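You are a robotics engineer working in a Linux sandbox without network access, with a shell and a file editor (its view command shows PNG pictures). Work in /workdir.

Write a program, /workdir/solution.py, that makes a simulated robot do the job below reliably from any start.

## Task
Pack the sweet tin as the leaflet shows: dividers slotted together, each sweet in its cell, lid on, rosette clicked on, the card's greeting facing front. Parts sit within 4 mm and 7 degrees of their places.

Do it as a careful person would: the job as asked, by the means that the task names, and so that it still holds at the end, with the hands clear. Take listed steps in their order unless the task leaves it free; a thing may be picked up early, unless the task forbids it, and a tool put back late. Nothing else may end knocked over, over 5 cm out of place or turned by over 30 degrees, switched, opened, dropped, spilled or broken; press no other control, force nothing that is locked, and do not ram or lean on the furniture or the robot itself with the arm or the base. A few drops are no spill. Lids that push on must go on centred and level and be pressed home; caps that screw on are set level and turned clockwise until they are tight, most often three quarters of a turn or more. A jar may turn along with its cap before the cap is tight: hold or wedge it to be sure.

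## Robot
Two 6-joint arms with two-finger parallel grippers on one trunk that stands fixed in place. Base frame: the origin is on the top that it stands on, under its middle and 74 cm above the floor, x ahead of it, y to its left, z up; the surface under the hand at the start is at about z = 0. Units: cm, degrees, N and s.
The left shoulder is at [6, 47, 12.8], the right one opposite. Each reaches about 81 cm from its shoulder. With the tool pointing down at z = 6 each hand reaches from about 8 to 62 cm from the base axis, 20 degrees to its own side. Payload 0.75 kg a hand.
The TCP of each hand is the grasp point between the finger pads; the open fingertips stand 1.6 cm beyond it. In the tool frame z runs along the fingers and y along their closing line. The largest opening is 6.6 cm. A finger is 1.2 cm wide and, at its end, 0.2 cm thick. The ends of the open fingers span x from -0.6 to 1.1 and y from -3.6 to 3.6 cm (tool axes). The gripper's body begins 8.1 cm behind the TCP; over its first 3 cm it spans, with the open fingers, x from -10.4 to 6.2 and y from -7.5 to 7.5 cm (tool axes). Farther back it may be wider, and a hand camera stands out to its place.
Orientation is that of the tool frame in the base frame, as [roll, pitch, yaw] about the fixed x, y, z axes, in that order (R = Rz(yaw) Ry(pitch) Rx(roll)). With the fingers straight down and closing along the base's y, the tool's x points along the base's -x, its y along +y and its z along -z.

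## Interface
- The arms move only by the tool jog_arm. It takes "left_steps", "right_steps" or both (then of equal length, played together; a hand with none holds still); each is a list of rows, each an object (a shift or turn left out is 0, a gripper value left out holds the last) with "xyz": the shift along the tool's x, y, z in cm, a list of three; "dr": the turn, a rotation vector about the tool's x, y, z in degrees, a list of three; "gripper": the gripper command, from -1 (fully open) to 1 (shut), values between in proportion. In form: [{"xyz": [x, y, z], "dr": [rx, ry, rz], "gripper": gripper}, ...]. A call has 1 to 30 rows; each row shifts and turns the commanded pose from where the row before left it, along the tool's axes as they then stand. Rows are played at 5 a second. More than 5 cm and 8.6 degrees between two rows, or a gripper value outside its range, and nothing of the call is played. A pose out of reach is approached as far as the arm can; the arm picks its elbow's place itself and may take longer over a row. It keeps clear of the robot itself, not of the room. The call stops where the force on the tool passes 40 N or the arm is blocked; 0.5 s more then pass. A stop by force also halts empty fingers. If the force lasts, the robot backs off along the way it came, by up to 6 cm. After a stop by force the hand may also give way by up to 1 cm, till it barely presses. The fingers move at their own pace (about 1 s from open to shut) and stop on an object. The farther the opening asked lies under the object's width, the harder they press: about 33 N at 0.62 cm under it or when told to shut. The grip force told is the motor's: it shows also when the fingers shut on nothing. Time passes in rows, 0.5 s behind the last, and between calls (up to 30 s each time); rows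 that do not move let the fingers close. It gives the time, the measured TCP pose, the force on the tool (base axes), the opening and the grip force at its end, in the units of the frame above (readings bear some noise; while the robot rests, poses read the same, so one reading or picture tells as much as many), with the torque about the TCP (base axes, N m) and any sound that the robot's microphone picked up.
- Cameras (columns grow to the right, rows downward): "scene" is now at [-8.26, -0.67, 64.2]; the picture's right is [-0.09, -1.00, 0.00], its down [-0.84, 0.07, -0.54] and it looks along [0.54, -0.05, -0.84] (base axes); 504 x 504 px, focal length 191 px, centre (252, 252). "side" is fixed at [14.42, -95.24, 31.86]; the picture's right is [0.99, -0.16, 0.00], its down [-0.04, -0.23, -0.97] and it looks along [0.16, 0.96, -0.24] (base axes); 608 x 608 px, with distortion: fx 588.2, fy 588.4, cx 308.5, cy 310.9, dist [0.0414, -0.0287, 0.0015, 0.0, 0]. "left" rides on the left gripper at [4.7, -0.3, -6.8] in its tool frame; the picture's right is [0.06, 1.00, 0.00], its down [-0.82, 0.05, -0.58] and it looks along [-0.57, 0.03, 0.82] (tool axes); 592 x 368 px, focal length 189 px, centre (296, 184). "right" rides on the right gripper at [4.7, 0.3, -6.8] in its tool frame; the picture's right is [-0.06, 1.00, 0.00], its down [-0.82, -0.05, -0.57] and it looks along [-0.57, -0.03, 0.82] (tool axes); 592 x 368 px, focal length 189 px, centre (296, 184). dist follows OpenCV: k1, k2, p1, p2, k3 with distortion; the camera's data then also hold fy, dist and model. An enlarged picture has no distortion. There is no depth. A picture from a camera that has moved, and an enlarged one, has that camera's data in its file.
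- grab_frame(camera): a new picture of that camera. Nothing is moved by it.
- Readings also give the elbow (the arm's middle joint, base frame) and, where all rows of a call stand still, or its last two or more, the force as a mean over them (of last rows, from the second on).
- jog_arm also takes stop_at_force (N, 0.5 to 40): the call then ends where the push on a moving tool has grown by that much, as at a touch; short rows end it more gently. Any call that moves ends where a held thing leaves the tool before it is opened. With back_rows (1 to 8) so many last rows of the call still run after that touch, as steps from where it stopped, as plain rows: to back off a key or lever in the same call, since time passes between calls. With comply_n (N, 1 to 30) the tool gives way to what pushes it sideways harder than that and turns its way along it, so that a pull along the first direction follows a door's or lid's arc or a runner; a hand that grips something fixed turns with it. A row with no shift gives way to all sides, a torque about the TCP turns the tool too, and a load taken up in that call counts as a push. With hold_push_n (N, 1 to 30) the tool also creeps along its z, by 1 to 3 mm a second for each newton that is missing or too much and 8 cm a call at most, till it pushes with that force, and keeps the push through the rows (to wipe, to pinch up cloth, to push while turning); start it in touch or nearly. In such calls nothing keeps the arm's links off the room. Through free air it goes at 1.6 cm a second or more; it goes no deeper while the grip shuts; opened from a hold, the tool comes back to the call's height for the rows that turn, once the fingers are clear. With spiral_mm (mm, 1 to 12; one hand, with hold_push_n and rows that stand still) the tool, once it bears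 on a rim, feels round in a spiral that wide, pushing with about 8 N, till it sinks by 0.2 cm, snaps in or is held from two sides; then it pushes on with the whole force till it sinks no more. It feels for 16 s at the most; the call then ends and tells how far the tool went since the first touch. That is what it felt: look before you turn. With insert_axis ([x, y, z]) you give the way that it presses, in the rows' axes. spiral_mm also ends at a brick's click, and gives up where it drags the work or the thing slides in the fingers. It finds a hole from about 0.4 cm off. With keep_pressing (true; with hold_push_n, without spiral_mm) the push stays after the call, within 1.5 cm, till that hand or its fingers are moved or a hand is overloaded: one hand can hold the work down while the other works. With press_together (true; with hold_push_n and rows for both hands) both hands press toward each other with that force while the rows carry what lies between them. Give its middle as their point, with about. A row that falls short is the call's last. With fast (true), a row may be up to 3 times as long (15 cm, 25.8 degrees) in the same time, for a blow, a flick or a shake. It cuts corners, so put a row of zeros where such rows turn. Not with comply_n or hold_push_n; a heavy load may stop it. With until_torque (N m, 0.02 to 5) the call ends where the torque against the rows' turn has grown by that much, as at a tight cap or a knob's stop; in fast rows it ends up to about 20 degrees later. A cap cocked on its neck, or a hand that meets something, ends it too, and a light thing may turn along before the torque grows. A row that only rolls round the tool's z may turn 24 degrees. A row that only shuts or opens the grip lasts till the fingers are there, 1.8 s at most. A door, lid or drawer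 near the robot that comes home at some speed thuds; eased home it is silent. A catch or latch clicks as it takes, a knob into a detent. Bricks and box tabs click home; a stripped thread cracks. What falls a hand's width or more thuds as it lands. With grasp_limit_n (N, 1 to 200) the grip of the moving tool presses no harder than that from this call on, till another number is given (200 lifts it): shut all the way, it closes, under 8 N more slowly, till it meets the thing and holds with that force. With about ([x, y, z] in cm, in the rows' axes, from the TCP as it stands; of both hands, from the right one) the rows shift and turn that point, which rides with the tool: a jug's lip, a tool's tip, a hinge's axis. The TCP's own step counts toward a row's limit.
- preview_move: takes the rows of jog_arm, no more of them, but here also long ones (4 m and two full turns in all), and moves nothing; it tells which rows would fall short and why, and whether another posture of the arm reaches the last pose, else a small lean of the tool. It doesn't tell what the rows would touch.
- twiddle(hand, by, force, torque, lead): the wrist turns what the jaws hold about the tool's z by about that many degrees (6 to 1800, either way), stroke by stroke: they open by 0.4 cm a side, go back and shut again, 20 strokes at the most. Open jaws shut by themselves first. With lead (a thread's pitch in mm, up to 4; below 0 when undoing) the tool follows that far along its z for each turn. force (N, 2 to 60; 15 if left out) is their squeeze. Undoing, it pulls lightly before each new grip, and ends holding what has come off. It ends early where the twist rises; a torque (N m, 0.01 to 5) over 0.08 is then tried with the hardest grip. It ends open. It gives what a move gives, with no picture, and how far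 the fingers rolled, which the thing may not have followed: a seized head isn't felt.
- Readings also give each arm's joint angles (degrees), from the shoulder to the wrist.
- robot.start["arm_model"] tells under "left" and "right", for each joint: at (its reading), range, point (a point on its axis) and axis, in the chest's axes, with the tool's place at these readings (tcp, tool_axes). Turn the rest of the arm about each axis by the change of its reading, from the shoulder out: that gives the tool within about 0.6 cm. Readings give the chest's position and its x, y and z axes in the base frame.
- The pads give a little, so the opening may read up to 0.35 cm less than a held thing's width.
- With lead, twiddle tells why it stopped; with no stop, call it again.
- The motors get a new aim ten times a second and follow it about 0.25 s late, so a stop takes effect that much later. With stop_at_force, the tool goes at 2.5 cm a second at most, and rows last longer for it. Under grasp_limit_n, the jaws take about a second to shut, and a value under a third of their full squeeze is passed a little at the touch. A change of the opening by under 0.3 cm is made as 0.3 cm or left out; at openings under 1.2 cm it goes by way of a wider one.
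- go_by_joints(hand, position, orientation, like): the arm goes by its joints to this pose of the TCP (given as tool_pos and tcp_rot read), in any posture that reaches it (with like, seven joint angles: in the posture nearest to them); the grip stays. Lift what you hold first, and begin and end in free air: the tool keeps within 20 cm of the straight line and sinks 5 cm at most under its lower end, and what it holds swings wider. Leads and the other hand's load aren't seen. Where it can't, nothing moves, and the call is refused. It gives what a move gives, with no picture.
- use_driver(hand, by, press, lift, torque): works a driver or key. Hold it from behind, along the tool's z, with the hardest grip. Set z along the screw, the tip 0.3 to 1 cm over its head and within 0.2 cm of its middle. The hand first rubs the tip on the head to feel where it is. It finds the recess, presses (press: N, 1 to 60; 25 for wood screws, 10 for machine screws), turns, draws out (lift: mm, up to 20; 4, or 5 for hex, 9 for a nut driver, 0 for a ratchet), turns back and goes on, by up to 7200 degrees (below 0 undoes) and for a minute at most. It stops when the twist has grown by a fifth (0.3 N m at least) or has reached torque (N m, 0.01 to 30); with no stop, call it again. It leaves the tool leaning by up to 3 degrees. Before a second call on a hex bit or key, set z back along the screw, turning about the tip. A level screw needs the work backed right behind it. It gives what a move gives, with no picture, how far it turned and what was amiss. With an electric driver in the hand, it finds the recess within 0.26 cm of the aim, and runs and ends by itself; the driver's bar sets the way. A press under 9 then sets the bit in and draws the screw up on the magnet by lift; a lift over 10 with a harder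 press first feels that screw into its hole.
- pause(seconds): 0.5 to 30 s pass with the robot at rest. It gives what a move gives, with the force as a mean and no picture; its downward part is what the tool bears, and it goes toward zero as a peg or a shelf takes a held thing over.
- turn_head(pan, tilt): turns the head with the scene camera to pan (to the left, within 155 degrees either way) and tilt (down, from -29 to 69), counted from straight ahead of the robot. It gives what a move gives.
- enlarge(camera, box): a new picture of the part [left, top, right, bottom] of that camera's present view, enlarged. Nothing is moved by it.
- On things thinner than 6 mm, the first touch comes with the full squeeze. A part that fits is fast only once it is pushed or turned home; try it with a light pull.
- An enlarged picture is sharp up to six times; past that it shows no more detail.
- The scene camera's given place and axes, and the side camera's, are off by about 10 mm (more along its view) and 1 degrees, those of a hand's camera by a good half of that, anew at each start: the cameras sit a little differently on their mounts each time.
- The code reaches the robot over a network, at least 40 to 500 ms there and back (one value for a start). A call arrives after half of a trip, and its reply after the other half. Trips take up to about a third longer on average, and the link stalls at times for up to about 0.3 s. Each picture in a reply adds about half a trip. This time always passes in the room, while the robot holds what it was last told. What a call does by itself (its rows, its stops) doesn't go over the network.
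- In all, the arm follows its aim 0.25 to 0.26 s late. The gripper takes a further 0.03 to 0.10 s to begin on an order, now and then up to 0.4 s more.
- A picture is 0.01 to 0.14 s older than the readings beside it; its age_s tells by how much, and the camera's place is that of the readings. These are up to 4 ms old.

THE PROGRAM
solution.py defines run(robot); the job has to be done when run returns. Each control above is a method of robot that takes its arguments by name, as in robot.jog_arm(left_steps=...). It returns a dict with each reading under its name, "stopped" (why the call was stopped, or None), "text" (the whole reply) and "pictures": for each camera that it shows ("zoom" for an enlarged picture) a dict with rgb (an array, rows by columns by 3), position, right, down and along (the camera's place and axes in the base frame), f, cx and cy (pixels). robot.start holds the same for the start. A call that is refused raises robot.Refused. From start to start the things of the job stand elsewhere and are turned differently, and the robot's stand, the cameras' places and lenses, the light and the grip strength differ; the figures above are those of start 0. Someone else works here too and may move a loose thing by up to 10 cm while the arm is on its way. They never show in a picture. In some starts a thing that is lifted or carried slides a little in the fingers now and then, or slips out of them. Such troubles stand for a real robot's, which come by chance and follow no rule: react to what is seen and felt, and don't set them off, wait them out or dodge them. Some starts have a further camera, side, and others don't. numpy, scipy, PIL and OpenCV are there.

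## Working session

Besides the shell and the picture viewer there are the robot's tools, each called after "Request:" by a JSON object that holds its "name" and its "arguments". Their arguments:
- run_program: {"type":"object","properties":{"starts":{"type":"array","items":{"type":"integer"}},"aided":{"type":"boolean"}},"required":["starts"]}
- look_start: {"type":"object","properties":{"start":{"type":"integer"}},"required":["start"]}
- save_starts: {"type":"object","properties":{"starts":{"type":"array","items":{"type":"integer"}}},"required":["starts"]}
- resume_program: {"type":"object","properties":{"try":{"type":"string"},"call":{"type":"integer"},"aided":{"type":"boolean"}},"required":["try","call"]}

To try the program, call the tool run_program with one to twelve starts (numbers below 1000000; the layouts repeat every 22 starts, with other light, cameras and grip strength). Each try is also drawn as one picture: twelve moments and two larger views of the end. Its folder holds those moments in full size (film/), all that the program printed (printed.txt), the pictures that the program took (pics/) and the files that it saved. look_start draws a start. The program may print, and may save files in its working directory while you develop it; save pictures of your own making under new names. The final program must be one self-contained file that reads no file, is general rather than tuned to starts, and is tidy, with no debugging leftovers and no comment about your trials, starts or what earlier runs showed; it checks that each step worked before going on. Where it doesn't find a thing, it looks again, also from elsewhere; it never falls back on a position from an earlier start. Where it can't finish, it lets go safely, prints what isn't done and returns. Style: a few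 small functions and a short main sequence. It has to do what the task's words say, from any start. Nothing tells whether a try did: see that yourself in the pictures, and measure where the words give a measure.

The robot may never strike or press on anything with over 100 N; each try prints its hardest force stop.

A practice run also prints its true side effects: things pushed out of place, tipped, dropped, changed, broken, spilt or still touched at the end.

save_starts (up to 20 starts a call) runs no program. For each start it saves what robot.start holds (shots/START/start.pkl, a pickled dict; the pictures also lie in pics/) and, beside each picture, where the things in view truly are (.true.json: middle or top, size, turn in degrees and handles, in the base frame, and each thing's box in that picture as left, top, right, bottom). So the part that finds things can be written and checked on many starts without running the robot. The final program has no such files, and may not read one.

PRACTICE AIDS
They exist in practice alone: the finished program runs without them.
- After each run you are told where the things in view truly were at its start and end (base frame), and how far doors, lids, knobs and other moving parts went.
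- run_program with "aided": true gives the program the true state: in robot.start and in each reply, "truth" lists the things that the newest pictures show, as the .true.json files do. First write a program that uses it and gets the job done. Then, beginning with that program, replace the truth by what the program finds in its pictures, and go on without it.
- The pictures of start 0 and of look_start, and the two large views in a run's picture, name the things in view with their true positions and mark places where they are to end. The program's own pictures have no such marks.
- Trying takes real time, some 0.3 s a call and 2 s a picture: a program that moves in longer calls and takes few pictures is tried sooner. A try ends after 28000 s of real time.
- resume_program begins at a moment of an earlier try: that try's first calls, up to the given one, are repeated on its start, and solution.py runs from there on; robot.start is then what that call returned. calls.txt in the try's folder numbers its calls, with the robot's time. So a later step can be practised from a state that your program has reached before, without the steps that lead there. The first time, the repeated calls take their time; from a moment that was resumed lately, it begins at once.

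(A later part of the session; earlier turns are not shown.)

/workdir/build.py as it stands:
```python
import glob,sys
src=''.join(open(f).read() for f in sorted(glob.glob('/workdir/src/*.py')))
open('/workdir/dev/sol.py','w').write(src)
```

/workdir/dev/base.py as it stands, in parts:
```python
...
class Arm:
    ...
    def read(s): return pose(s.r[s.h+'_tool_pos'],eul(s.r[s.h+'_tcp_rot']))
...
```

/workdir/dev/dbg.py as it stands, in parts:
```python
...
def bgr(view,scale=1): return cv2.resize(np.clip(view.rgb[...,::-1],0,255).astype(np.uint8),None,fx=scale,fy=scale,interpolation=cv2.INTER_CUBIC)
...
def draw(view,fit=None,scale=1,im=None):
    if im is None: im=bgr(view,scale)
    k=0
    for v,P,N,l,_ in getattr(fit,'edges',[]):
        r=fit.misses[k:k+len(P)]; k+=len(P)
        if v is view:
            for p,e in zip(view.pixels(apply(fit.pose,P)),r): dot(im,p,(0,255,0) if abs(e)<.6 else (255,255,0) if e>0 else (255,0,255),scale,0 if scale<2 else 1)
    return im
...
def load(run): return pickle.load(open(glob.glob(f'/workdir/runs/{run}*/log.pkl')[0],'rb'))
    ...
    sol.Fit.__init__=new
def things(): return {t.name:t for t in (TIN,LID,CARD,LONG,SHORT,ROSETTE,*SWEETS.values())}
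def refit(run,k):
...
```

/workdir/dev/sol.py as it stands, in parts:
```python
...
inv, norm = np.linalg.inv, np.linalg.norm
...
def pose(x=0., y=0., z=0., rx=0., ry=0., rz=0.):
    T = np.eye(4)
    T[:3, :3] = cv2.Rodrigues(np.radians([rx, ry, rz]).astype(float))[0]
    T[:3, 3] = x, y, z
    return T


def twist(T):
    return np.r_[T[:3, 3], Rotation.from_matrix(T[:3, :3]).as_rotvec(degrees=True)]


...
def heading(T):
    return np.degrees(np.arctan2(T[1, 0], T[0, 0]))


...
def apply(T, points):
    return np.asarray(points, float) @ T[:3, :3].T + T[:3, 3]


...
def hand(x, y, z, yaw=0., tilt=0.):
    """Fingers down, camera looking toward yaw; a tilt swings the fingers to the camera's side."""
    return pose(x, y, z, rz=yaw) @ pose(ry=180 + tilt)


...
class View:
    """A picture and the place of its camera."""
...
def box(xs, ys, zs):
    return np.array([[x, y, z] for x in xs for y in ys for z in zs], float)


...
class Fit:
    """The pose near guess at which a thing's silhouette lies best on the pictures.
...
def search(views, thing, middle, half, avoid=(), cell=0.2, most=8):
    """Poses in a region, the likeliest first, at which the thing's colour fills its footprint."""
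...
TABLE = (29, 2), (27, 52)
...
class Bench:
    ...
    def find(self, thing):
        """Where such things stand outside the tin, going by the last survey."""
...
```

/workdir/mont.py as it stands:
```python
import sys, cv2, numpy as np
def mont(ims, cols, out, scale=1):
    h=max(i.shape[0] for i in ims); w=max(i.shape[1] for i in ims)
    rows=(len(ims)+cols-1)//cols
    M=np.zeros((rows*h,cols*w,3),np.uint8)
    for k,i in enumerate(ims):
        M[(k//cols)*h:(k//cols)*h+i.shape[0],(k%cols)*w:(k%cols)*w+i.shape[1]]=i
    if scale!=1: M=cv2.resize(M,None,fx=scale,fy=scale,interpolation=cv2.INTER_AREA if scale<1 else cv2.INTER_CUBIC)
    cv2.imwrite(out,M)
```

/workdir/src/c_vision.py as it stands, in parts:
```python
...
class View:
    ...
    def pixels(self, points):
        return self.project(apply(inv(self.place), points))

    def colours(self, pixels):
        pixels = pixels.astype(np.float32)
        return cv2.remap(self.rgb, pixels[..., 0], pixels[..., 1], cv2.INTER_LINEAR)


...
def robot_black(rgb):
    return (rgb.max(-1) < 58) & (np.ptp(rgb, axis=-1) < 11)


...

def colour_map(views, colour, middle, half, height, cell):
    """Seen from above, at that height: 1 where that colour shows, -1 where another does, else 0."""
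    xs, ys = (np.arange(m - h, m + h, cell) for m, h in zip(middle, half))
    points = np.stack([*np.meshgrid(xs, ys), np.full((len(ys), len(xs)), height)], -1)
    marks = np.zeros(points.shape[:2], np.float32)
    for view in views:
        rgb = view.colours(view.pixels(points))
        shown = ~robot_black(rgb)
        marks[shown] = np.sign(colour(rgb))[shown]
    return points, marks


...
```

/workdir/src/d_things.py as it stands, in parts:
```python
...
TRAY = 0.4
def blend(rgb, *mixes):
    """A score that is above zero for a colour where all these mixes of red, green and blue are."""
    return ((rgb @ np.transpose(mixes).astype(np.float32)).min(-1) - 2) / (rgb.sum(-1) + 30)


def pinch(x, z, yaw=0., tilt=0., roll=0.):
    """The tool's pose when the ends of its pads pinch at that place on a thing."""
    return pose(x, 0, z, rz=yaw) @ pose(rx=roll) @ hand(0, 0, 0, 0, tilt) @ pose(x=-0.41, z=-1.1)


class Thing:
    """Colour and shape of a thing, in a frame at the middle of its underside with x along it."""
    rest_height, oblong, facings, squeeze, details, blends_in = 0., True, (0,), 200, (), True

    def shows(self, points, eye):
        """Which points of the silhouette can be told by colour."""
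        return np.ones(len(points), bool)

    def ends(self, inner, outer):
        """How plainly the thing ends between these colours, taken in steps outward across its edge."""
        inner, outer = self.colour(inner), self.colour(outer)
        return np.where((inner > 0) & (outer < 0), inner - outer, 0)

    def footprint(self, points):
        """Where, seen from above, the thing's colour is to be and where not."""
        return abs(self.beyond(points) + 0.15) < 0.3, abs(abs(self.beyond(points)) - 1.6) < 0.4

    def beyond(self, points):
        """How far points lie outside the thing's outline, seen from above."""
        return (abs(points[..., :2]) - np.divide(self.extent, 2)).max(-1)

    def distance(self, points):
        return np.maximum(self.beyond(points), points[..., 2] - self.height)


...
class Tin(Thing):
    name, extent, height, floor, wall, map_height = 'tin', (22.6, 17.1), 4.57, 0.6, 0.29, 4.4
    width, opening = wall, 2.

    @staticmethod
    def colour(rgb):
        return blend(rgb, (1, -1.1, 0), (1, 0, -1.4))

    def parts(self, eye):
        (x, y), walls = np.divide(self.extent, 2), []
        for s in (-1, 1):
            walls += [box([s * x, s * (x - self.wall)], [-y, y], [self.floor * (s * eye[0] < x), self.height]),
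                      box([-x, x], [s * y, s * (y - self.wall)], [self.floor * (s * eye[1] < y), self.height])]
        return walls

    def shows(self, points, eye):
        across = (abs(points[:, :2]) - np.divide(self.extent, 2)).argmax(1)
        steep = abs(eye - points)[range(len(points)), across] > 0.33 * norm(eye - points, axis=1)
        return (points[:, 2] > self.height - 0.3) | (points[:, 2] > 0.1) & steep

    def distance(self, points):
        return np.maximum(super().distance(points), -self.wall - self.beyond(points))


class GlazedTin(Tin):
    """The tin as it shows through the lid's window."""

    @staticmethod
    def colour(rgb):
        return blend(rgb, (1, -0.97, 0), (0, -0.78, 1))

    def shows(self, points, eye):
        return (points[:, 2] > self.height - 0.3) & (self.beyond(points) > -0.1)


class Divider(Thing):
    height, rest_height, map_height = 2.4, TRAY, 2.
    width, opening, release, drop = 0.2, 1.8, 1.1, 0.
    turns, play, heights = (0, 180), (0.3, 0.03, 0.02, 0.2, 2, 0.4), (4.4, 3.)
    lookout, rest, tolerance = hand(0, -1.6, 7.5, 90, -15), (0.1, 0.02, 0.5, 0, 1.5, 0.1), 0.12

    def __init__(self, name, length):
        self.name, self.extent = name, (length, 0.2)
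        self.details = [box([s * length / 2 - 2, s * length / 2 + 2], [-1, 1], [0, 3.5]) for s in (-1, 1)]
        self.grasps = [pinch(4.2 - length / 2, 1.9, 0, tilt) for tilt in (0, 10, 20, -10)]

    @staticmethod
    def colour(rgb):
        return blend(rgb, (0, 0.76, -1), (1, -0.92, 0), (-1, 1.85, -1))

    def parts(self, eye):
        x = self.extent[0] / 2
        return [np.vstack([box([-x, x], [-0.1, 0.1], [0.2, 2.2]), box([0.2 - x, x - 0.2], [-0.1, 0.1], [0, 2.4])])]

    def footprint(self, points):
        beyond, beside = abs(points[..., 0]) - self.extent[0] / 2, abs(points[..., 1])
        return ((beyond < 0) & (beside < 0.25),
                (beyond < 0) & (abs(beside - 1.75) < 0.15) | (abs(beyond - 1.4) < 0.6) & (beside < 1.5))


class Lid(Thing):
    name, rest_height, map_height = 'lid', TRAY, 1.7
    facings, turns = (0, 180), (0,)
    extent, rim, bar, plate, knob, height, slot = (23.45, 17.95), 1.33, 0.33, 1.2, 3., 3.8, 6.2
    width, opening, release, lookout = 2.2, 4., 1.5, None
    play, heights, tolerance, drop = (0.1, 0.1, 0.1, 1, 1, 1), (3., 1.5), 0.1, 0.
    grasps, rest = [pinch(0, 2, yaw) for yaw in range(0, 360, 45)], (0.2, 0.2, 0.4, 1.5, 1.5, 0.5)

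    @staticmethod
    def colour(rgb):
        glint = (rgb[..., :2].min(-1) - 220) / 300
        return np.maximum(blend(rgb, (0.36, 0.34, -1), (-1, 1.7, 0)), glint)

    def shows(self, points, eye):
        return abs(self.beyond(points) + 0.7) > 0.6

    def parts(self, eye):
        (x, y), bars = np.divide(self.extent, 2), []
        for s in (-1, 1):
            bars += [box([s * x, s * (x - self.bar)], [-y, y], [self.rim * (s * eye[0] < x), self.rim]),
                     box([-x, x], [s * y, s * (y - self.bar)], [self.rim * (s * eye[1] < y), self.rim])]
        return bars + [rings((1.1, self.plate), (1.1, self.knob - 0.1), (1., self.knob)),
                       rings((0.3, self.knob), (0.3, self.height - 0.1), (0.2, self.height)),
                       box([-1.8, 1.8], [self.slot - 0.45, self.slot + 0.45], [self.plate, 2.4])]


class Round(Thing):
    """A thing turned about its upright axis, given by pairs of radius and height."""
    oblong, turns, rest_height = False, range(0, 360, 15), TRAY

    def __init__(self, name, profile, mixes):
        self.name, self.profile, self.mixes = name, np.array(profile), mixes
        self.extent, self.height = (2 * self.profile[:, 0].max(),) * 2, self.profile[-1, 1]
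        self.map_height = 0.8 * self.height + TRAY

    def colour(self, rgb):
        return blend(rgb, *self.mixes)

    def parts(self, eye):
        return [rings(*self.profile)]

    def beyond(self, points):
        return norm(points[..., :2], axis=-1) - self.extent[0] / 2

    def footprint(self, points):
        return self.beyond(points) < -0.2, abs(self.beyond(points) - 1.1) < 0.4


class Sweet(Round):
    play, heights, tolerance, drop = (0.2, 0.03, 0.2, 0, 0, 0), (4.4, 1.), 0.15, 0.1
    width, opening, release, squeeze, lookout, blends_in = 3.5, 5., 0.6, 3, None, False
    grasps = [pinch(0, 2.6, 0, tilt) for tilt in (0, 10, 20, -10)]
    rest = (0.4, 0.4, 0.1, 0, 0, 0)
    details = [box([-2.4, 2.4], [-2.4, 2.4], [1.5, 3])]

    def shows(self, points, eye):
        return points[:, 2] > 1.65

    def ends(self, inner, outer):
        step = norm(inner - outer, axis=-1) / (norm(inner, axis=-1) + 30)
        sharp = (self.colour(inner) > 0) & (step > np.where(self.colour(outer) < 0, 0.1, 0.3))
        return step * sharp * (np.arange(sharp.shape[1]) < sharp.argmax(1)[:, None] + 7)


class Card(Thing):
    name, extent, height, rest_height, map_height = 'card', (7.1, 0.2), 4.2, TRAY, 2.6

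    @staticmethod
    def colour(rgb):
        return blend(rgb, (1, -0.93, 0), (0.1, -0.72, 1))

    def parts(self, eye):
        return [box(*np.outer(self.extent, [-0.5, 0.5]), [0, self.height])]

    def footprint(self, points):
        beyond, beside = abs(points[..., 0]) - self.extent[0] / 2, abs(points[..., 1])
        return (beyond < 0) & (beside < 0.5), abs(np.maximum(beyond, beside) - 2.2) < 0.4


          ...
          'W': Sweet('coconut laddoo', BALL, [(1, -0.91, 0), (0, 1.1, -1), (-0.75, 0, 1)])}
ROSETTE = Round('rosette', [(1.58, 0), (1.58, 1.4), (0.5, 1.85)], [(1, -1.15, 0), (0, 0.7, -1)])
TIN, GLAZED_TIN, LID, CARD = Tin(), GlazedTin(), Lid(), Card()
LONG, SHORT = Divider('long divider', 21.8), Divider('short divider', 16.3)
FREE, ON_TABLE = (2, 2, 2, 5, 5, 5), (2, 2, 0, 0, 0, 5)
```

```bash
cd /workdir
python - <<'E'
import re
p='src/d_things.py'; s=open(p).read()
s=s.replace('''    rest_height, oblong, facings, squeeze, details, blends_in = 0., True, (0,), 200, (), True
''','''    rest_height, oblong, facings, squeeze, details, blends_in = 0., True, (0,), 200, (), True
    label, lookout, push, spiral, drop = None, None, 0, 0, 0.
''')
s=s.replace('''    width, opening = wall, 2.

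    @staticmethod
    def colour(rgb):
        return blend(rgb, (1, -1.1, 0), (1, 0, -1.4))
''','''    width, opening = wall, 2.
    label = box(np.arange(-4, 4, 0.1), [-extent[1] / 2], np.arange(1.2, 3.8, 0.1))

    @staticmethod
    def colour(rgb):
        return blend(rgb, (1, -1.1, 0), (1, 0, -1.4))

    @staticmethod
    def ink(rgb):
        return blend(rgb, (0, 0.75, -1), (1, -1, 0))
''')
s=s.replace("    width, opening, release, drop = 0.2, 1.8, 1.1, 0.\n","    width, opening, release = 0.2, 1.8, 1.1\n")
s=s.replace('''    width, opening, release, lookout = 2.2, 4., 1.5, None
    play, heights, tolerance, drop = (0.1, 0.1, 0.1, 1, 1, 1), (3., 1.5), 0.1, 0.
''','''    width, opening, release, push, seat = 2.2, 4., 1.5, 24, 3.6
    play, heights, tolerance = (0.1, 0.1, 0.1, 1, 1, 1), (3., 1.5), 0.1
''')
s=s.replace('''class Round(Thing):''','''class ClosedTin(Lid):
    """The tin with its lid on, known by that lid."""
    name, rest_height, map_height = 'closed tin', 0., Lid.seat + Lid.rim

    def parts(self, eye):
        return [part + [0, 0, self.seat] for part in super().parts(eye)]


class Round(Thing):''')
s=s.replace("    width, opening, release, squeeze, lookout, blends_in = 3.5, 5., 0.6, 3, None, False\n","    width, opening, release, squeeze, blends_in = 3.5, 5., 0.6, 3, False\n")
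s=s.replace('''class Card(Thing):
    name, extent, height, rest_height, map_height = 'card', (7.1, 0.2), 4.2, TRAY, 2.6

    @staticmethod
    def colour(rgb):
        return blend(rgb, (1, -0.93, 0), (0.1, -0.72, 1))
''','''class Rosette(Round):
    play, heights, tolerance, drop = (0.1, 0.03, 0.1, 0, 0, 0), (2.5, 1.2), 0.1, 0.7
    width, opening, release, push, spiral, blends_in = 3.16, 4.8, 1.2, 25, 4, False
    grasps = [pinch(0, 0.9, 0, tilt) for tilt in (0, 10, 20)]
    rest = (0.2, 0.2, 0.3, 0, 0, 0)
    details = [box([-2.4, 2.4], [-2.4, 2.4], [0, 2])]


class Card(Thing):
    name, extent, height, rest_height, map_height = 'card', (7.1, 0.2), 4.2, TRAY, 2.6
    width, opening, release, turns = 0.2, 1.8, 1.6, (0,)
    play, heights, tolerance = (0.1, 0.03, 0.02, 0.2, 1, 0.4), (3., 1.6), 0.1
    grasps = [pose(rz=turn) @ pinch(-1, 3., 0, tilt) for turn in (0, 180) for tilt in (0, 10, 20, -10)]
    lookout, rest = hand(0, -1.6, 7.5, 90, -15), (0.4, 0.05, 0.5, 1, 3, 0.5)
    details = [box([-4.5, 4.5], [-1, 1], [0, 4.5])]
    label = box(np.arange(-3, 3, 0.1), [-0.1], np.arange(0.3, 3.8, 0.1))

    @staticmethod
    def colour(rgb):
        return blend(rgb, (1, -0.93, 0), (0.1, -0.72, 1))

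    @staticmethod
    def ink(rgb):
        return blend(rgb, (1, -1.3, 0))
''')
s=s.replace("ROSETTE = Round(","ROSETTE = Rosette(")
s=s.replace("TIN, GLAZED_TIN, LID, CARD = Tin(), GlazedTin(), Lid(), Card()","TIN, GLAZED_TIN, CLOSED_TIN, LID, CARD = Tin(), GlazedTin(), ClosedTin(), Lid(), Card()")
open(p,'w').write(s)
p='dev/dbg.py'; s=open(p).read()
s=s.replace("(TIN,LID,CARD,","(TIN,GLAZED_TIN,CLOSED_TIN,LID,CARD,")
open(p,'w').write(s)
p='src/d_things.py'; s=open(p).read()
s=s.replace('''    """The tin as it shows through the lid's window."""
''','''    """The tin as it shows through the lid's window."""
    name = 'tin under the lid'
''')
open(p,'w').write(s)
E
python build.py
cat > t21.py <<'E'
import sys; sys.path.insert(0,'dev')
from dbg import *
import time
log=load('027_start1')
b=pickle.load(open('runs/027_start1/state_lidded.pkl','rb'))[0]
wide=b.scene.wide
t=time.time(); g=search([wide],CLOSED_TIN,*TABLE,cell=.3,most=3); print([twist(x) for x in g],time.time()-t)
ims=[]
for G in g[:1]:
  for turn in (0,180):
    f=Fit(b.views,CLOSED_TIN,G@pose(rz=turn),FREE,1.5); print(twist(f.pose),f.quality,f.seen,f.doubt)
ims=[draw(v,f) for v in b.views[:2]]+[bgr(wide)]
mont(ims,3,'v/a.png')
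for th in (ROSETTE,CARD):
    b.loose={}; print(th.name,[twist(T) for T in b.find(th)])
E
python t21.py
```

```text
[array([22.18, -4.33,  0.  ,  0.  ,  0.  , 90.  ]), array([22.18,  7.67,  0.  ,  0.  ,  0.  , 90.  ])] 0.8112540245056152
[22.28 -4.06  0.19  0.44  0.33 88.52] 0.9089615931721194 703 [0.01 0.02 0.03 0.09 0.12 0.05]
[ 22.28  -4.06   0.19  -0.33   0.45 -91.48] 0.9302013422818792 745 [0.01 0.02 0.03 0.09 0.11 0.05]
rosette [array([ 26.4 , -43.05,  -0.1 ,   0.  ,   0.  ,   0.  ])]
card [array([ 20.79, -42.73,   0.82,   0.  ,   0.  ,  90.86])]
```

View /workdir/v/a.png

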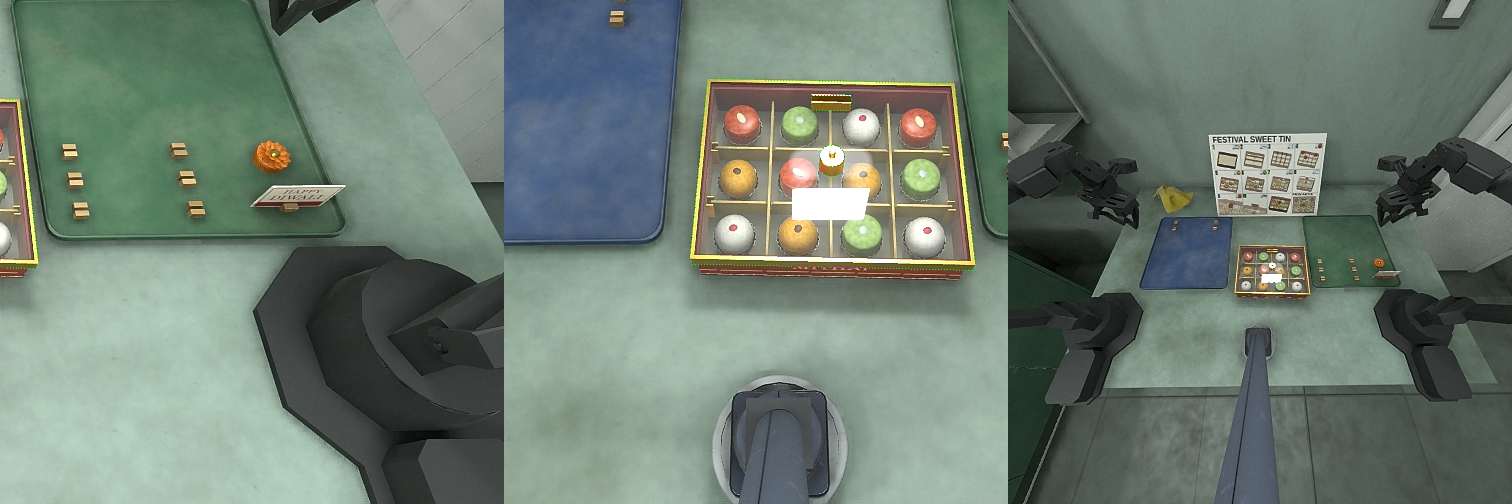

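```bash
cd /workdir; python - <<'E'
p='src/d_things.py'; s=open(p).read()
s=s.replace('''    rest_height, oblong, facings, squeeze, details, blends_in = 0., True, (0,), 200, (), True
    label, lookout, push, spiral, drop = None, None, 0, 0, 0.
''','''    rest_height, oblong, squeeze, details, blends_in = 0., True, 200, (), True
    label, label_side, lookout, push, spiral, drop = None, (0, -1, 0), None, 0, 0, 0.
''')
s=s.replace("    facings, turns = (0, 180), (0,)\n","    turns, label, label_side = (0,), box(np.arange(-1.5, 1.6, 0.1), [6., 6.2, 6.4], [1.7, 2.]), (0, 0, 1)\n")
s=s.replace('''        return np.maximum(blend(rgb, (0.36, 0.34, -1), (-1, 1.7, 0)), glint)
''','''        return np.maximum(blend(rgb, (0.36, 0.34, -1), (-1, 1.7, 0)), glint)

    @staticmethod
    def ink(rgb):
        return blend(rgb, (0.3, 0.3, -1))
''')
open(p,'w').write(s)
p='src/c_vision.py'; s=open(p).read()
s=s.replace('''def colour_map(''','''def label_share(views, thing, T):
    """How much of the thing's label shows its ink with the thing at T; NaN if no view faces it."""
    shares = []
    for view in views:
        eye = (inv(T) @ view.place)[:3, 3] - thing.label.mean(0)
        rgb = view.colours(view.pixels(apply(T, thing.label)[None]))[0]
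        if eye @ thing.label_side > 0.2 * norm(eye) and robot_black(rgb).mean() < 0.3:
            shares.append(np.mean(thing.ink(rgb) > 0))
    return np.mean(shares) if shares else np.nan


def right_way_round(views, thing, T):
    """T or T turned half round, whichever has the label on the side where the pictures show it."""
    if thing.label is None:
        return T
    ways = [T, T @ pose(rz=180)]
    return ways[np.argmax(np.nan_to_num([label_share(views, thing, way) for way in ways], nan=0.04))]


def colour_map(''')
open(p,'w').write(s)
E
python build.py
cat > t21.py <<'E'
import sys; sys.path.insert(0,'dev')
from dbg import *
M=pickle.load(open('mos.pkl','rb'))
print(type(M), len(M)); k=list(M)[0]; print(k, type(M[k]) if isinstance(M,dict) else '')
E
python t21.py; grep -n "mos.pkl" t*.py | head -5; cat t14.py | head -40
```

```text
<class 'dict'> 17
1 <class 'tuple'>
t20.py:16:pickle.dump(D,open('mos.pkl','wb'))
t21.py:3:M=pickle.load(open('mos.pkl','rb'))
import sys; sys.path.insert(0,'dev')
from dbg import *
tin,Ls=pickle.load(open('runs/011_start7/shots_left.pkl','rb')); _,Rs=pickle.load(open('runs/011_start7/shots_right.pkl','rb'))
def ray(side,u,v):
    s,cols,out=(1.25,2,Ls) if side=='L' else (.88,3,Rs)
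    u=(u+.5)/s-.5; v=(v+.5)/s-.5; k=int(u//592)+cols*int(v//368); V=out[k][1]
    d=np.r_[(np.array([u%592,v%368])-V.centre)/V.f,1]; return V.place[:3,3],V.place[:3,:3]@d/norm(d)
def on(side,pts,ax,val,F=np.eye(4)):
    o=[]
    for p in pts:
        a,d=ray(side,*p); a=apply(inv(F),a); d=F[:3,:3].T@d; o.append(a+d*(val-a[ax])/d[ax])
    return np.array(o)
def tri(side,*pts):
    A=0;b=0
    for p in pts:
        a,d=ray(side,*p); M=np.eye(3)-np.outer(d,d); A=A+M; b=b+M@a
    X=np.linalg.solve(A,b); return X
B=on('L',[(385,139),(405,139),(420,142),(441,142),(1117,162),(1135,160),(1149,154),(1167,153),(500,178)],2,.2,tin); print('guide bottom',B)
print('guide front',on('L',[(383,216),(360,234),(352,234),(400,217),(411,237),(419,237)],0,B[:4,0].mean(),tin))
B=on('L',[(800,663),(1440,695)],2,.4); print(B)
print('long notch',on('L',[(1139,739),(1157,739),(1139,788),(1159,789),(1125,799),(1174,802),(777,718),(795,718),(1000,792)],0,B[:,0].mean()))
B=on('L',[(470,1158),(720,1171)],2,.4); print(B)
print('long end',on('L',[(470,1158),(456,1164),(434,1251),(444,1262),(572,1175),(657,1178)],0,B[:,0].mean()))
B=on('R',[(530,203),(790,186)],2,.4); print(B)
print('short',on('R',[(566,201),(574,207),(585,206),(594,199),(575,232),(586,232),(795,186),(806,192),(822,256),(816,263),(680,197),(741,195)],0,B[:,0].mean()))
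k=tri('R',(1225,268),(317,620)); print('pin top',k); k2=tri('R',(1226,241),(315,593)); print('knob top',k2)
print('knob rim',on('R',[(1174,240),(1279,240),(1212,241),(1240,241),(267,590),(364,590)],2,k2[2]))
print('knob base',on('R',[(1228,146)],0,k2[0]-1.1),on('R',[(312,507)],1,k2[1]+1.1))
print('slot',tri('R',(627,563),(1229,343)),tri('R',(789,554),(1259,501)),tri('R',(619,536),(1280,338)),tri('R',(789,527),(1304,498)), tri('R',(787,487),(1306,463)))
r=tri('R',(774,911),(1395,870),(236,1219)); print('rosette top',r)
print('ros',on('R',[(162,1215),(314,1212),(236,1137),(240,1288)],2,r[2]-.7),on('R',[(777,812),(1392,763)],2,.4))
print('card',tri('R',(953,781),(1085,846)),tri('R',(953,773),(1074,843)),tri('R',(677,1199),(1418,1040)))
print('lid corner',[on('R',[(226,857),(211,868),(215,830)],2,z) for z in (.4,1.2,1.4)])
V=pickle.load(open('runs/011_start7/shots_scene.pkl','rb'))
mont([cv2.convertScaleAbs(bgr(v),alpha=1.4) for v in V[:2]],2,'v/a.png',1.5)
```

```bash
cd /workdir; cat t20.py; cat > t21.py <<'E'
import sys; sys.path.insert(0,'dev')
from dbg import *
M=pickle.load(open('mos.pkl','rb'))
print([type(x) for x in M[1]])
E
python t21.py
```

```text
import sys,time; sys.path.insert(0,'dev')
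from dbg import *
MID,HALF=(29,2),(27,52)
ims=[]; D={}
for n,P,d in mosaics():
    if n==13 and '007' in d: continue
    S=Camera(None); V=[S.view(p) for p in P]
    c=search(V[1:],TIN,MID,HALF,cell=.3,most=2); S.balance(V[0],c[0]); V=[S.view(p) for p in P]
    f=best_fit(V[1:],TIN,c,FREE,1.5); S.levelling=on_table(f.pose)@inv(f.pose); V=[S.view(p) for p in P]
    D[n]=(V,on_table(f.pose))
    sd=[t for t in truth(n) if t['name']=='short divider'][0]['centre']
    c=np.array([sd[0]+1,sd[1]-15,2])
    v=min(V[1:],key=lambda v:norm(v.pixels(c)-252)); u=v.pixels(c).astype(int)
    im=cv2.copyMakeBorder(bgr(v),100,100,100,100,0)[u[1]+20:u[1]+180,u[0]+20:u[0]+180]
    im=cv2.resize(im,None,fx=1.5,fy=1.5); cv2.putText(im,str(n),(5,15),0,.5,(0,255,255)); ims.append(im)
pickle.dump(D,open('mos.pkl','wb'))
mont(ims,6,'v/a.png')
[<class 'list'>, <class 'numpy.ndarray'>]
```

```bash
cd /workdir; cat > t21.py <<'E'
import sys; sys.path.insert(0,'dev')
from dbg import *
M=pickle.load(open('mos.pkl','rb'))
for n,(V,tin) in M.items():
    V=V[1:]; out=[]
    def sh(th,T): 
        T=T@pose(rz=180*(np.cos(np.radians(heading(T)+80))<0))
        return '%s h%.0f %.2f/%.2f'%(th.name,heading(T),label_share(V,th,T),label_share(V,th,T@pose(rz=180)))
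    out.append(sh(TIN,tin))
    for th in (LID,CARD):
        g=search(V,th,*TABLE,[(tin,np.add(TIN.extent,1))],most=4)
        for G in g:
            f=Fit(V,th,G,(1,1,.2,0,0,8),1.2)
            if f.quality>.6: out.append(sh(th,f.pose)+' q%.2f '%f.quality+str(f.pose[:3,3].round(1)))
    print(n,' | '.join(out))
E
python t21.py
```

```text
1 tin h-90 0.51/nan | lid h-89 1.00/0.00 q0.88 [ 39.1 -32.8  -0.2] | card h-89 0.17/nan q0.91 [ 20.8 -42.7   0.4]
2 tin h-90 0.38/nan | lid h-89 1.00/0.00 q0.87 [ 44.9 -33.8  -0.1] | card h-89 nan/nan q0.83 [ 26.7 -43.9   0.3]
3 tin h2 nan/nan | lid h-90 1.00/0.00 q0.88 [ 44.6 -28.5  -0.2] | card h-90 0.21/nan q0.72 [ 26.  -38.    0.4]
4 tin h-93 0.63/nan | lid h-89 1.00/0.00 q0.88 [ 44.5 -27.3  -0.2] | card h-89 0.13/nan q0.88 [ 26.3 -37.4   0.4]
5 tin h-92 0.41/nan | lid h-90 1.00/0.00 q0.86 [ 44.1 -33.3  -0.1] | card h-89 0.18/nan q0.86 [ 25.9 -43.3   0.1]
8 tin h-91 0.53/nan | lid h-90 1.00/0.00 q0.88 [ 43.6 -29.7  -0.2] | card h-89 0.22/nan q0.81 [ 25.  -39.3   0.3]
9 tin h-89 0.44/nan | lid h-90 1.00/0.00 q0.88 [ 40.1 -34.1  -0.1] | card h-90 0.18/nan q0.85 [ 21.8 -44.    0.2]
11 tin h-94 0.59/nan | lid h-90 1.00/0.00 q0.87 [ 43.4 -33.5  -0.2] | card h-89 0.14/nan q0.88 [ 25.1 -43.3   0.4]
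12 tin h-86 0.56/nan | lid h-90 1.00/0.00 q0.88 [ 43.9 -30.5  -0.2] | card h-90 0.14/nan q0.89 [ 25.5 -40.2   0.3]
13 tin h-92 0.35/nan | lid h-90 1.00/0.00 q0.84 [ 42.9 -23.6  -0.6] | card h-90 0.18/nan q0.91 [ 24.  -32.8   0.5] | card h-92 0.85/nan q0.64 [32.1 -1.3  0.3]
15 tin h-92 0.63/nan | lid h-89 1.00/0.00 q0.86 [ 45.4 -33.2  -0.2] | card h-89 0.14/nan q0.88 [ 27.2 -43.3   0.3]
16 tin h-89 0.44/nan | lid h-90 1.00/0.00 q0.88 [ 45.9 -28.8  -0.2] | card h-90 0.16/nan q0.91 [ 27.4 -38.4   0.5]
17 tin h-87 0.47/nan | lid h-91 1.00/0.00 q0.87 [ 38.7 -35.3  -0.2] | card h-91 0.17/nan q0.86 [ 20.2 -44.8   0.1]
18 tin h-91 0.34/nan | lid h-91 1.00/0.00 q0.87 [ 44.1 -30.5  -0.2] | card h-90 0.19/nan q0.83 [ 25.6 -40.    0.4]
19 tin h-98 0.58/nan | lid h-90 1.00/0.00 q0.87 [ 42.8 -33.7  -0.2] | card h-90 0.14/nan q0.90 [ 24.3 -43.3   0.3]
20 tin h-97 0.61/nan | lid h-90 0.92/0.00 q0.87 [ 41.2 -33.7  -0.3] | card h-90 0.15/nan q0.89 [ 22.8 -43.3   0.3]
21 tin h-96 0.49/nan | lid h-90 1.00/0.00 q0.88 [ 43.8 -29.6  -0.2] | card h-90 0.16/nan q0.91 [ 25.2 -39.2   0.3]
```

```bash
cd /workdir; ls runs/015_start3 runs/015_start1 runs/019_start1 runs/018_start1 runs/017_start1 runs/016_start1 | tr '\n' ' '; cat runs/015_start3/printed.txt | head -40; ls runs/015_start3/pics | grep png | tr '\n' ' '
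```

```text
runs/015_start1: calls.txt film film.png fits log.pkl pics printed.txt solution.py state_ready.pkl  runs/015_start3: calls.txt film film.png fits log.pkl pics printed.txt solution.py state_ready.pkl  runs/016_start1: calls.txt film film.png fits log.pkl pics printed.txt solution.py  runs/017_start1: calls.txt film film.png fits log.pkl pics printed.txt solution.py  runs/018_start1: calls.txt film film.png fits log.pkl pics printed.txt solution.py  runs/019_start1: calls.txt film film.png fits log.pkl pics printed.txt solution.py state_divided.pkl state_ready.pkl   #1 tin q0.83 n602 d [ 1.14 -0.14 -0.21  0.36 -0.43 -0.77] +- [0.02 0.01 0.03 0.08 0.04 0.04]
tin [40.84  1.42  0.    0.    0.    2.22] goal [20.  2.  0.  0.  0.  0.]
  #2 tin q0.89 n122 d [-0.09 -0.53  0.68  0.97 -3.58 -3.69] +- [0.07 0.08 0.12 0.51 0.25 0.22]
  #3 tin q0.90 n255 d [ 0.09 -0.05  0.01  0.96 -0.49  0.2 ] +- [0.01 0.03 0.03 0.19 0.26 0.12]
  #4 tin q0.94 n136 d [-0.   -0.16 -0.12 -0.2  -0.1  -0.05] +- [0.25 0.17 0.14 0.36 0.46 0.6 ]
calibrated left 3 0.56 [0.   0.28 0.13 4.25 0.02 0.85] [1.91 0.12 0.02 0.   0.   1.85]
  #5 tin q0.67 n215 d [ 0.09  0.06  0.17  0.1   0.21 -0.11] +- [0.02 0.02 0.04 0.22 0.14 0.12]
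  #6 tin q0.90 n244 d [ 0.01 -0.2  -0.13  0.37 -0.53  0.18] +- [0.01 0.04 0.03 0.24 0.1  0.07]
  #7 tin q0.81 n233 d [-0.01  0.03 -0.05 -0.64  0.01 -0.08] +- [0.01 0.07 0.04 0.45 0.1  0.06]
took tin 0.27 [-0.03 -0.05  0.12 -0.14  0.77  0.03]
  #8 tin q0.72 n688 d [ 0.49  0.39 -0.04  0.01 -0.2   0.27] +- [0.01 0.01 0.03 0.12 0.06 0.03]
tin [20.39  2.49  0.    0.    0.    0.27]
  #9 tin q0.94 n250 d [-0.   -0.26 -0.    0.31 -0.07  0.01] +- [0.04 0.01 0.01 0.11 0.43 0.12]
  #10 tin q0.94 n174 d [ 0.01  0.1   0.07 -0.21 -0.7  -0.24] +- [0.02 0.04 0.04 0.16 0.45 0.26]
  #11 tin q0.88 n309 d [-0.12 -0.1  -0.04 -0.51  0.07  0.1 ] +- [0.02 0.01 0.01 0.18 0.13 0.1 ]
  #12 tin q0.91 n371 d [-0.12 -0.08  0.05 -0.14 -0.49  0.29] +- [0.02 0.01 0.01 0.11 0.14 0.05]
  #13 tin q0.66 n290 d [ 0.06  0.13  0.34  3.29 -1.05  0.05] +- [0.01 0.02 0.03 0.3  0.15 0.09]
  #14 tin q0.97 n78 d [-0.03 -0.35 -0.25 -0.52 -0.45  0.84] +- [0.1  0.32 0.23 0.4  0.95 1.31]
calibrated left 6 2.13 [0.   0.01 0.62 4.69 0.01 1.69] [2.12 0.57 0.03 0.   0.   0.83]
  #15 tin q0.95 n273 d [-0.05 -0.88 -0.19 -1.71 -3.54  3.15] +- [0.02 0.01 0.01 0.09 0.25 0.09]
  #16 tin q0.96 n178 d [0.05 0.01 0.16 0.3  0.06 0.38] +- [0.03 0.04 0.04 0.14 0.33 0.23]
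  #17 tin q0.96 n351 d [-0.04 -0.04 -0.24  0.14  0.88  0.09] +- [0.02 0.01 0.01 0.16 0.11 0.07]
  #18 tin q0.92 n381 d [ 0.01  0.14  0.08 -0.18  0.21 -0.12] +- [0.02 0.01 0.01 0.12 0.17 0.05]
  #19 tin q0.78 n405 d [ 0.03  0.03  0.01 -0.43 -0.18  0.07] +- [0.01 0.01 0.02 0.19 0.1  0.05]
  #20 tin q0.95 n163 d [ 0.35  0.51 -0.41  1.01  0.17  0.2 ] +- [0.06 0.1  0.07 0.18 0.34 0.43]
calibrated right 6 1.64 [ 0.   -0.06  0.01  3.2  -0.38  0.92] [ 1.38  0.61 -0.03  0.    0.   -1.64]
STATE ready call 100
000_left.png 000_right.png 000_scene.png 000_side.png 005_scene.png 006_zoom.png 007_scene.png 008_zoom.png 009_zoom.png 010_zoom.png 011_zoom.png 012_zoom.png 013_zoom.png 015_left.png 016_zoom.png 018_right.png 019_zoom.png 023_left.png 026_left.png 030_left.png 033_left.png 036_left.png 044_left.png 061_scene.png 062_zoom.png 065_left.png 069_left.png 073_left.png 076_left.png 081_left.png 085_left.png 090_right.png 093_right.png 097_right.png 100_right.png 105_right.png 109_right.png 111_scene.png 112_zoom.png 113_zoom.png 114_zoom.png 115_zoom.png 116_zoom.png 117_zoom.png 
```

```bash
cd /workdir; cat > t22.py <<'E'
import sys; sys.path.insert(0,'dev')
from dbg import *
for run in ('015_start3','015_start1'):
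  ims=[]
  for k in range(1,21):
    try: V,name,guess,*_=pickle.load(open(f'runs/{run}/fits/{k}.pkl','rb'))
    except Exception as e: continue
    V=[View({'rgb':a,'f':f,'cx':c[0]+.5,'cy':c[1]+.5},p) for a,f,c,p in V]
    guess=pose(*guess[:3,3],rz=heading(guess))
    f=Fit(V,TIN,guess,FREE,2.)
    print(run,k,'h%.0f q%.2f'%(heading(f.pose),f.quality),[round(label_share(V,TIN,f.pose@pose(rz=t)),2) for t in (0,180)],(inv(f.pose)@V[0].place)[:3,3])
    if k in (9,10,14,15,16,20): ims.append(draw(V[0],f))
  if run.endswith('3'): mont(ims,3,'v/a.png',.85)
E
python t22.py
```

```text
015_start3 1 h2 q0.98 [nan, nan] [-48.69   0.85  65.08]
015_start3 2 h-2 q0.88 [nan, nan] [-14.18  12.45  20.6 ]
015_start3 3 h2 q0.94 [nan, np.float64(0.0)] [-7.51 13.9  19.45]
015_start3 4 h2 q0.95 [nan, nan] [-12.26  18.82  18.82]
015_start3 5 h2 q0.69 [nan, nan] [-11.36   5.33  15.73]
015_start3 6 h2 q0.90 [nan, nan] [-11.13   5.41  13.37]
015_start3 7 h2 q0.79 [nan, nan] [-11.3    4.76  11.33]
015_start3 8 h0 q0.97 [nan, nan] [-28.01  -1.78  65.24]
015_start3 9 h0 q0.92 [nan, nan] [ 0.43 11.48 19.15]
015_start3 10 h-0 q0.97 [nan, np.float64(0.0)] [ 3.84 17.9  21.28]
015_start3 11 h0 q0.98 [nan, nan] [-8.64  4.85 18.26]
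015_start3 12 h1 q0.89 [nan, nan] [-0.19 -4.2  20.49]
015_start3 13 h0 q0.97 [nan, nan] [10.    7.31 19.13]
015_start3 14 h0 q0.97 [nan, nan] [-0.43 23.14 20.33]
015_start3 15 h3 q0.94 [nan, nan] [ 0.8  -9.89 18.5 ]
015_start3 16 h1 q0.97 [np.float64(0.28), nan] [  2.73 -16.97  20.92]
015_start3 17 h0 q0.97 [nan, nan] [-8.77 -4.76 17.85]
015_start3 18 h0 q0.93 [nan, nan] [-1.13  3.25 19.62]
015_start3 19 h0 q0.95 [nan, nan] [ 8.68 -6.96 18.29]
015_start3 20 h0 q0.95 [np.float64(0.61), nan] [ -1.12 -22.2   20.45]
015_start1 1 h90 q1.00 [nan, np.float64(0.48)] [ 4.6  44.25 64.02]
015_start1 2 h90 q0.95 [nan, np.float64(0.26)] [-10.66  15.43  21.37]
015_start1 3 h91 q0.90 [nan, nan] [-12.85   9.24  20.08]
015_start1 4 h91 q0.98 [nan, nan] [-17.41  13.33  19.98]
015_start1 5 h91 q0.97 [nan, nan] [-5.1   8.97 16.96]
015_start1 6 h91 q0.97 [nan, nan] [-4.63  9.31 13.73]
015_start1 7 h91 q0.99 [nan, nan] [-4.71  9.3  12.03]
015_start1 8 h89 q1.00 [nan, np.float64(0.21)] [ 1.1  28.38 64.08]
015_start1 9 h90 q0.86 [nan, nan] [12.4  -0.39 19.45]
015_start1 10 h88 q0.96 [nan, nan] [18.61 -2.11 21.39]
015_start1 11 h89 q0.95 [nan, nan] [ 4.58  9.48 18.53]
015_start1 12 h89 q0.98 [nan, nan] [-3.97  1.09 20.81]
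015_start1 13 h89 q0.98 [nan, nan] [ 7.61 -9.25 19.01]
015_start1 14 h89 q0.96 [nan, nan] [23.07  1.43 20.41]
015_start1 15 h89 q0.95 [nan, nan] [-10.89   0.7   19.86]
015_start1 16 h90 q0.97 [nan, nan] [-17.97  -1.44  22.57]
015_start1 17 h89 q0.88 [nan, nan] [-4.24  8.66 18.74]
015_start1 18 h89 q0.98 [nan, nan] [ 4.23  0.56 21.02]
015_start1 19 h89 q0.95 [nan, nan] [-7.34 -8.96 20.08]
015_start1 20 h90 q0.87 [nan, nan] [-22.63   1.68  20.94]
```

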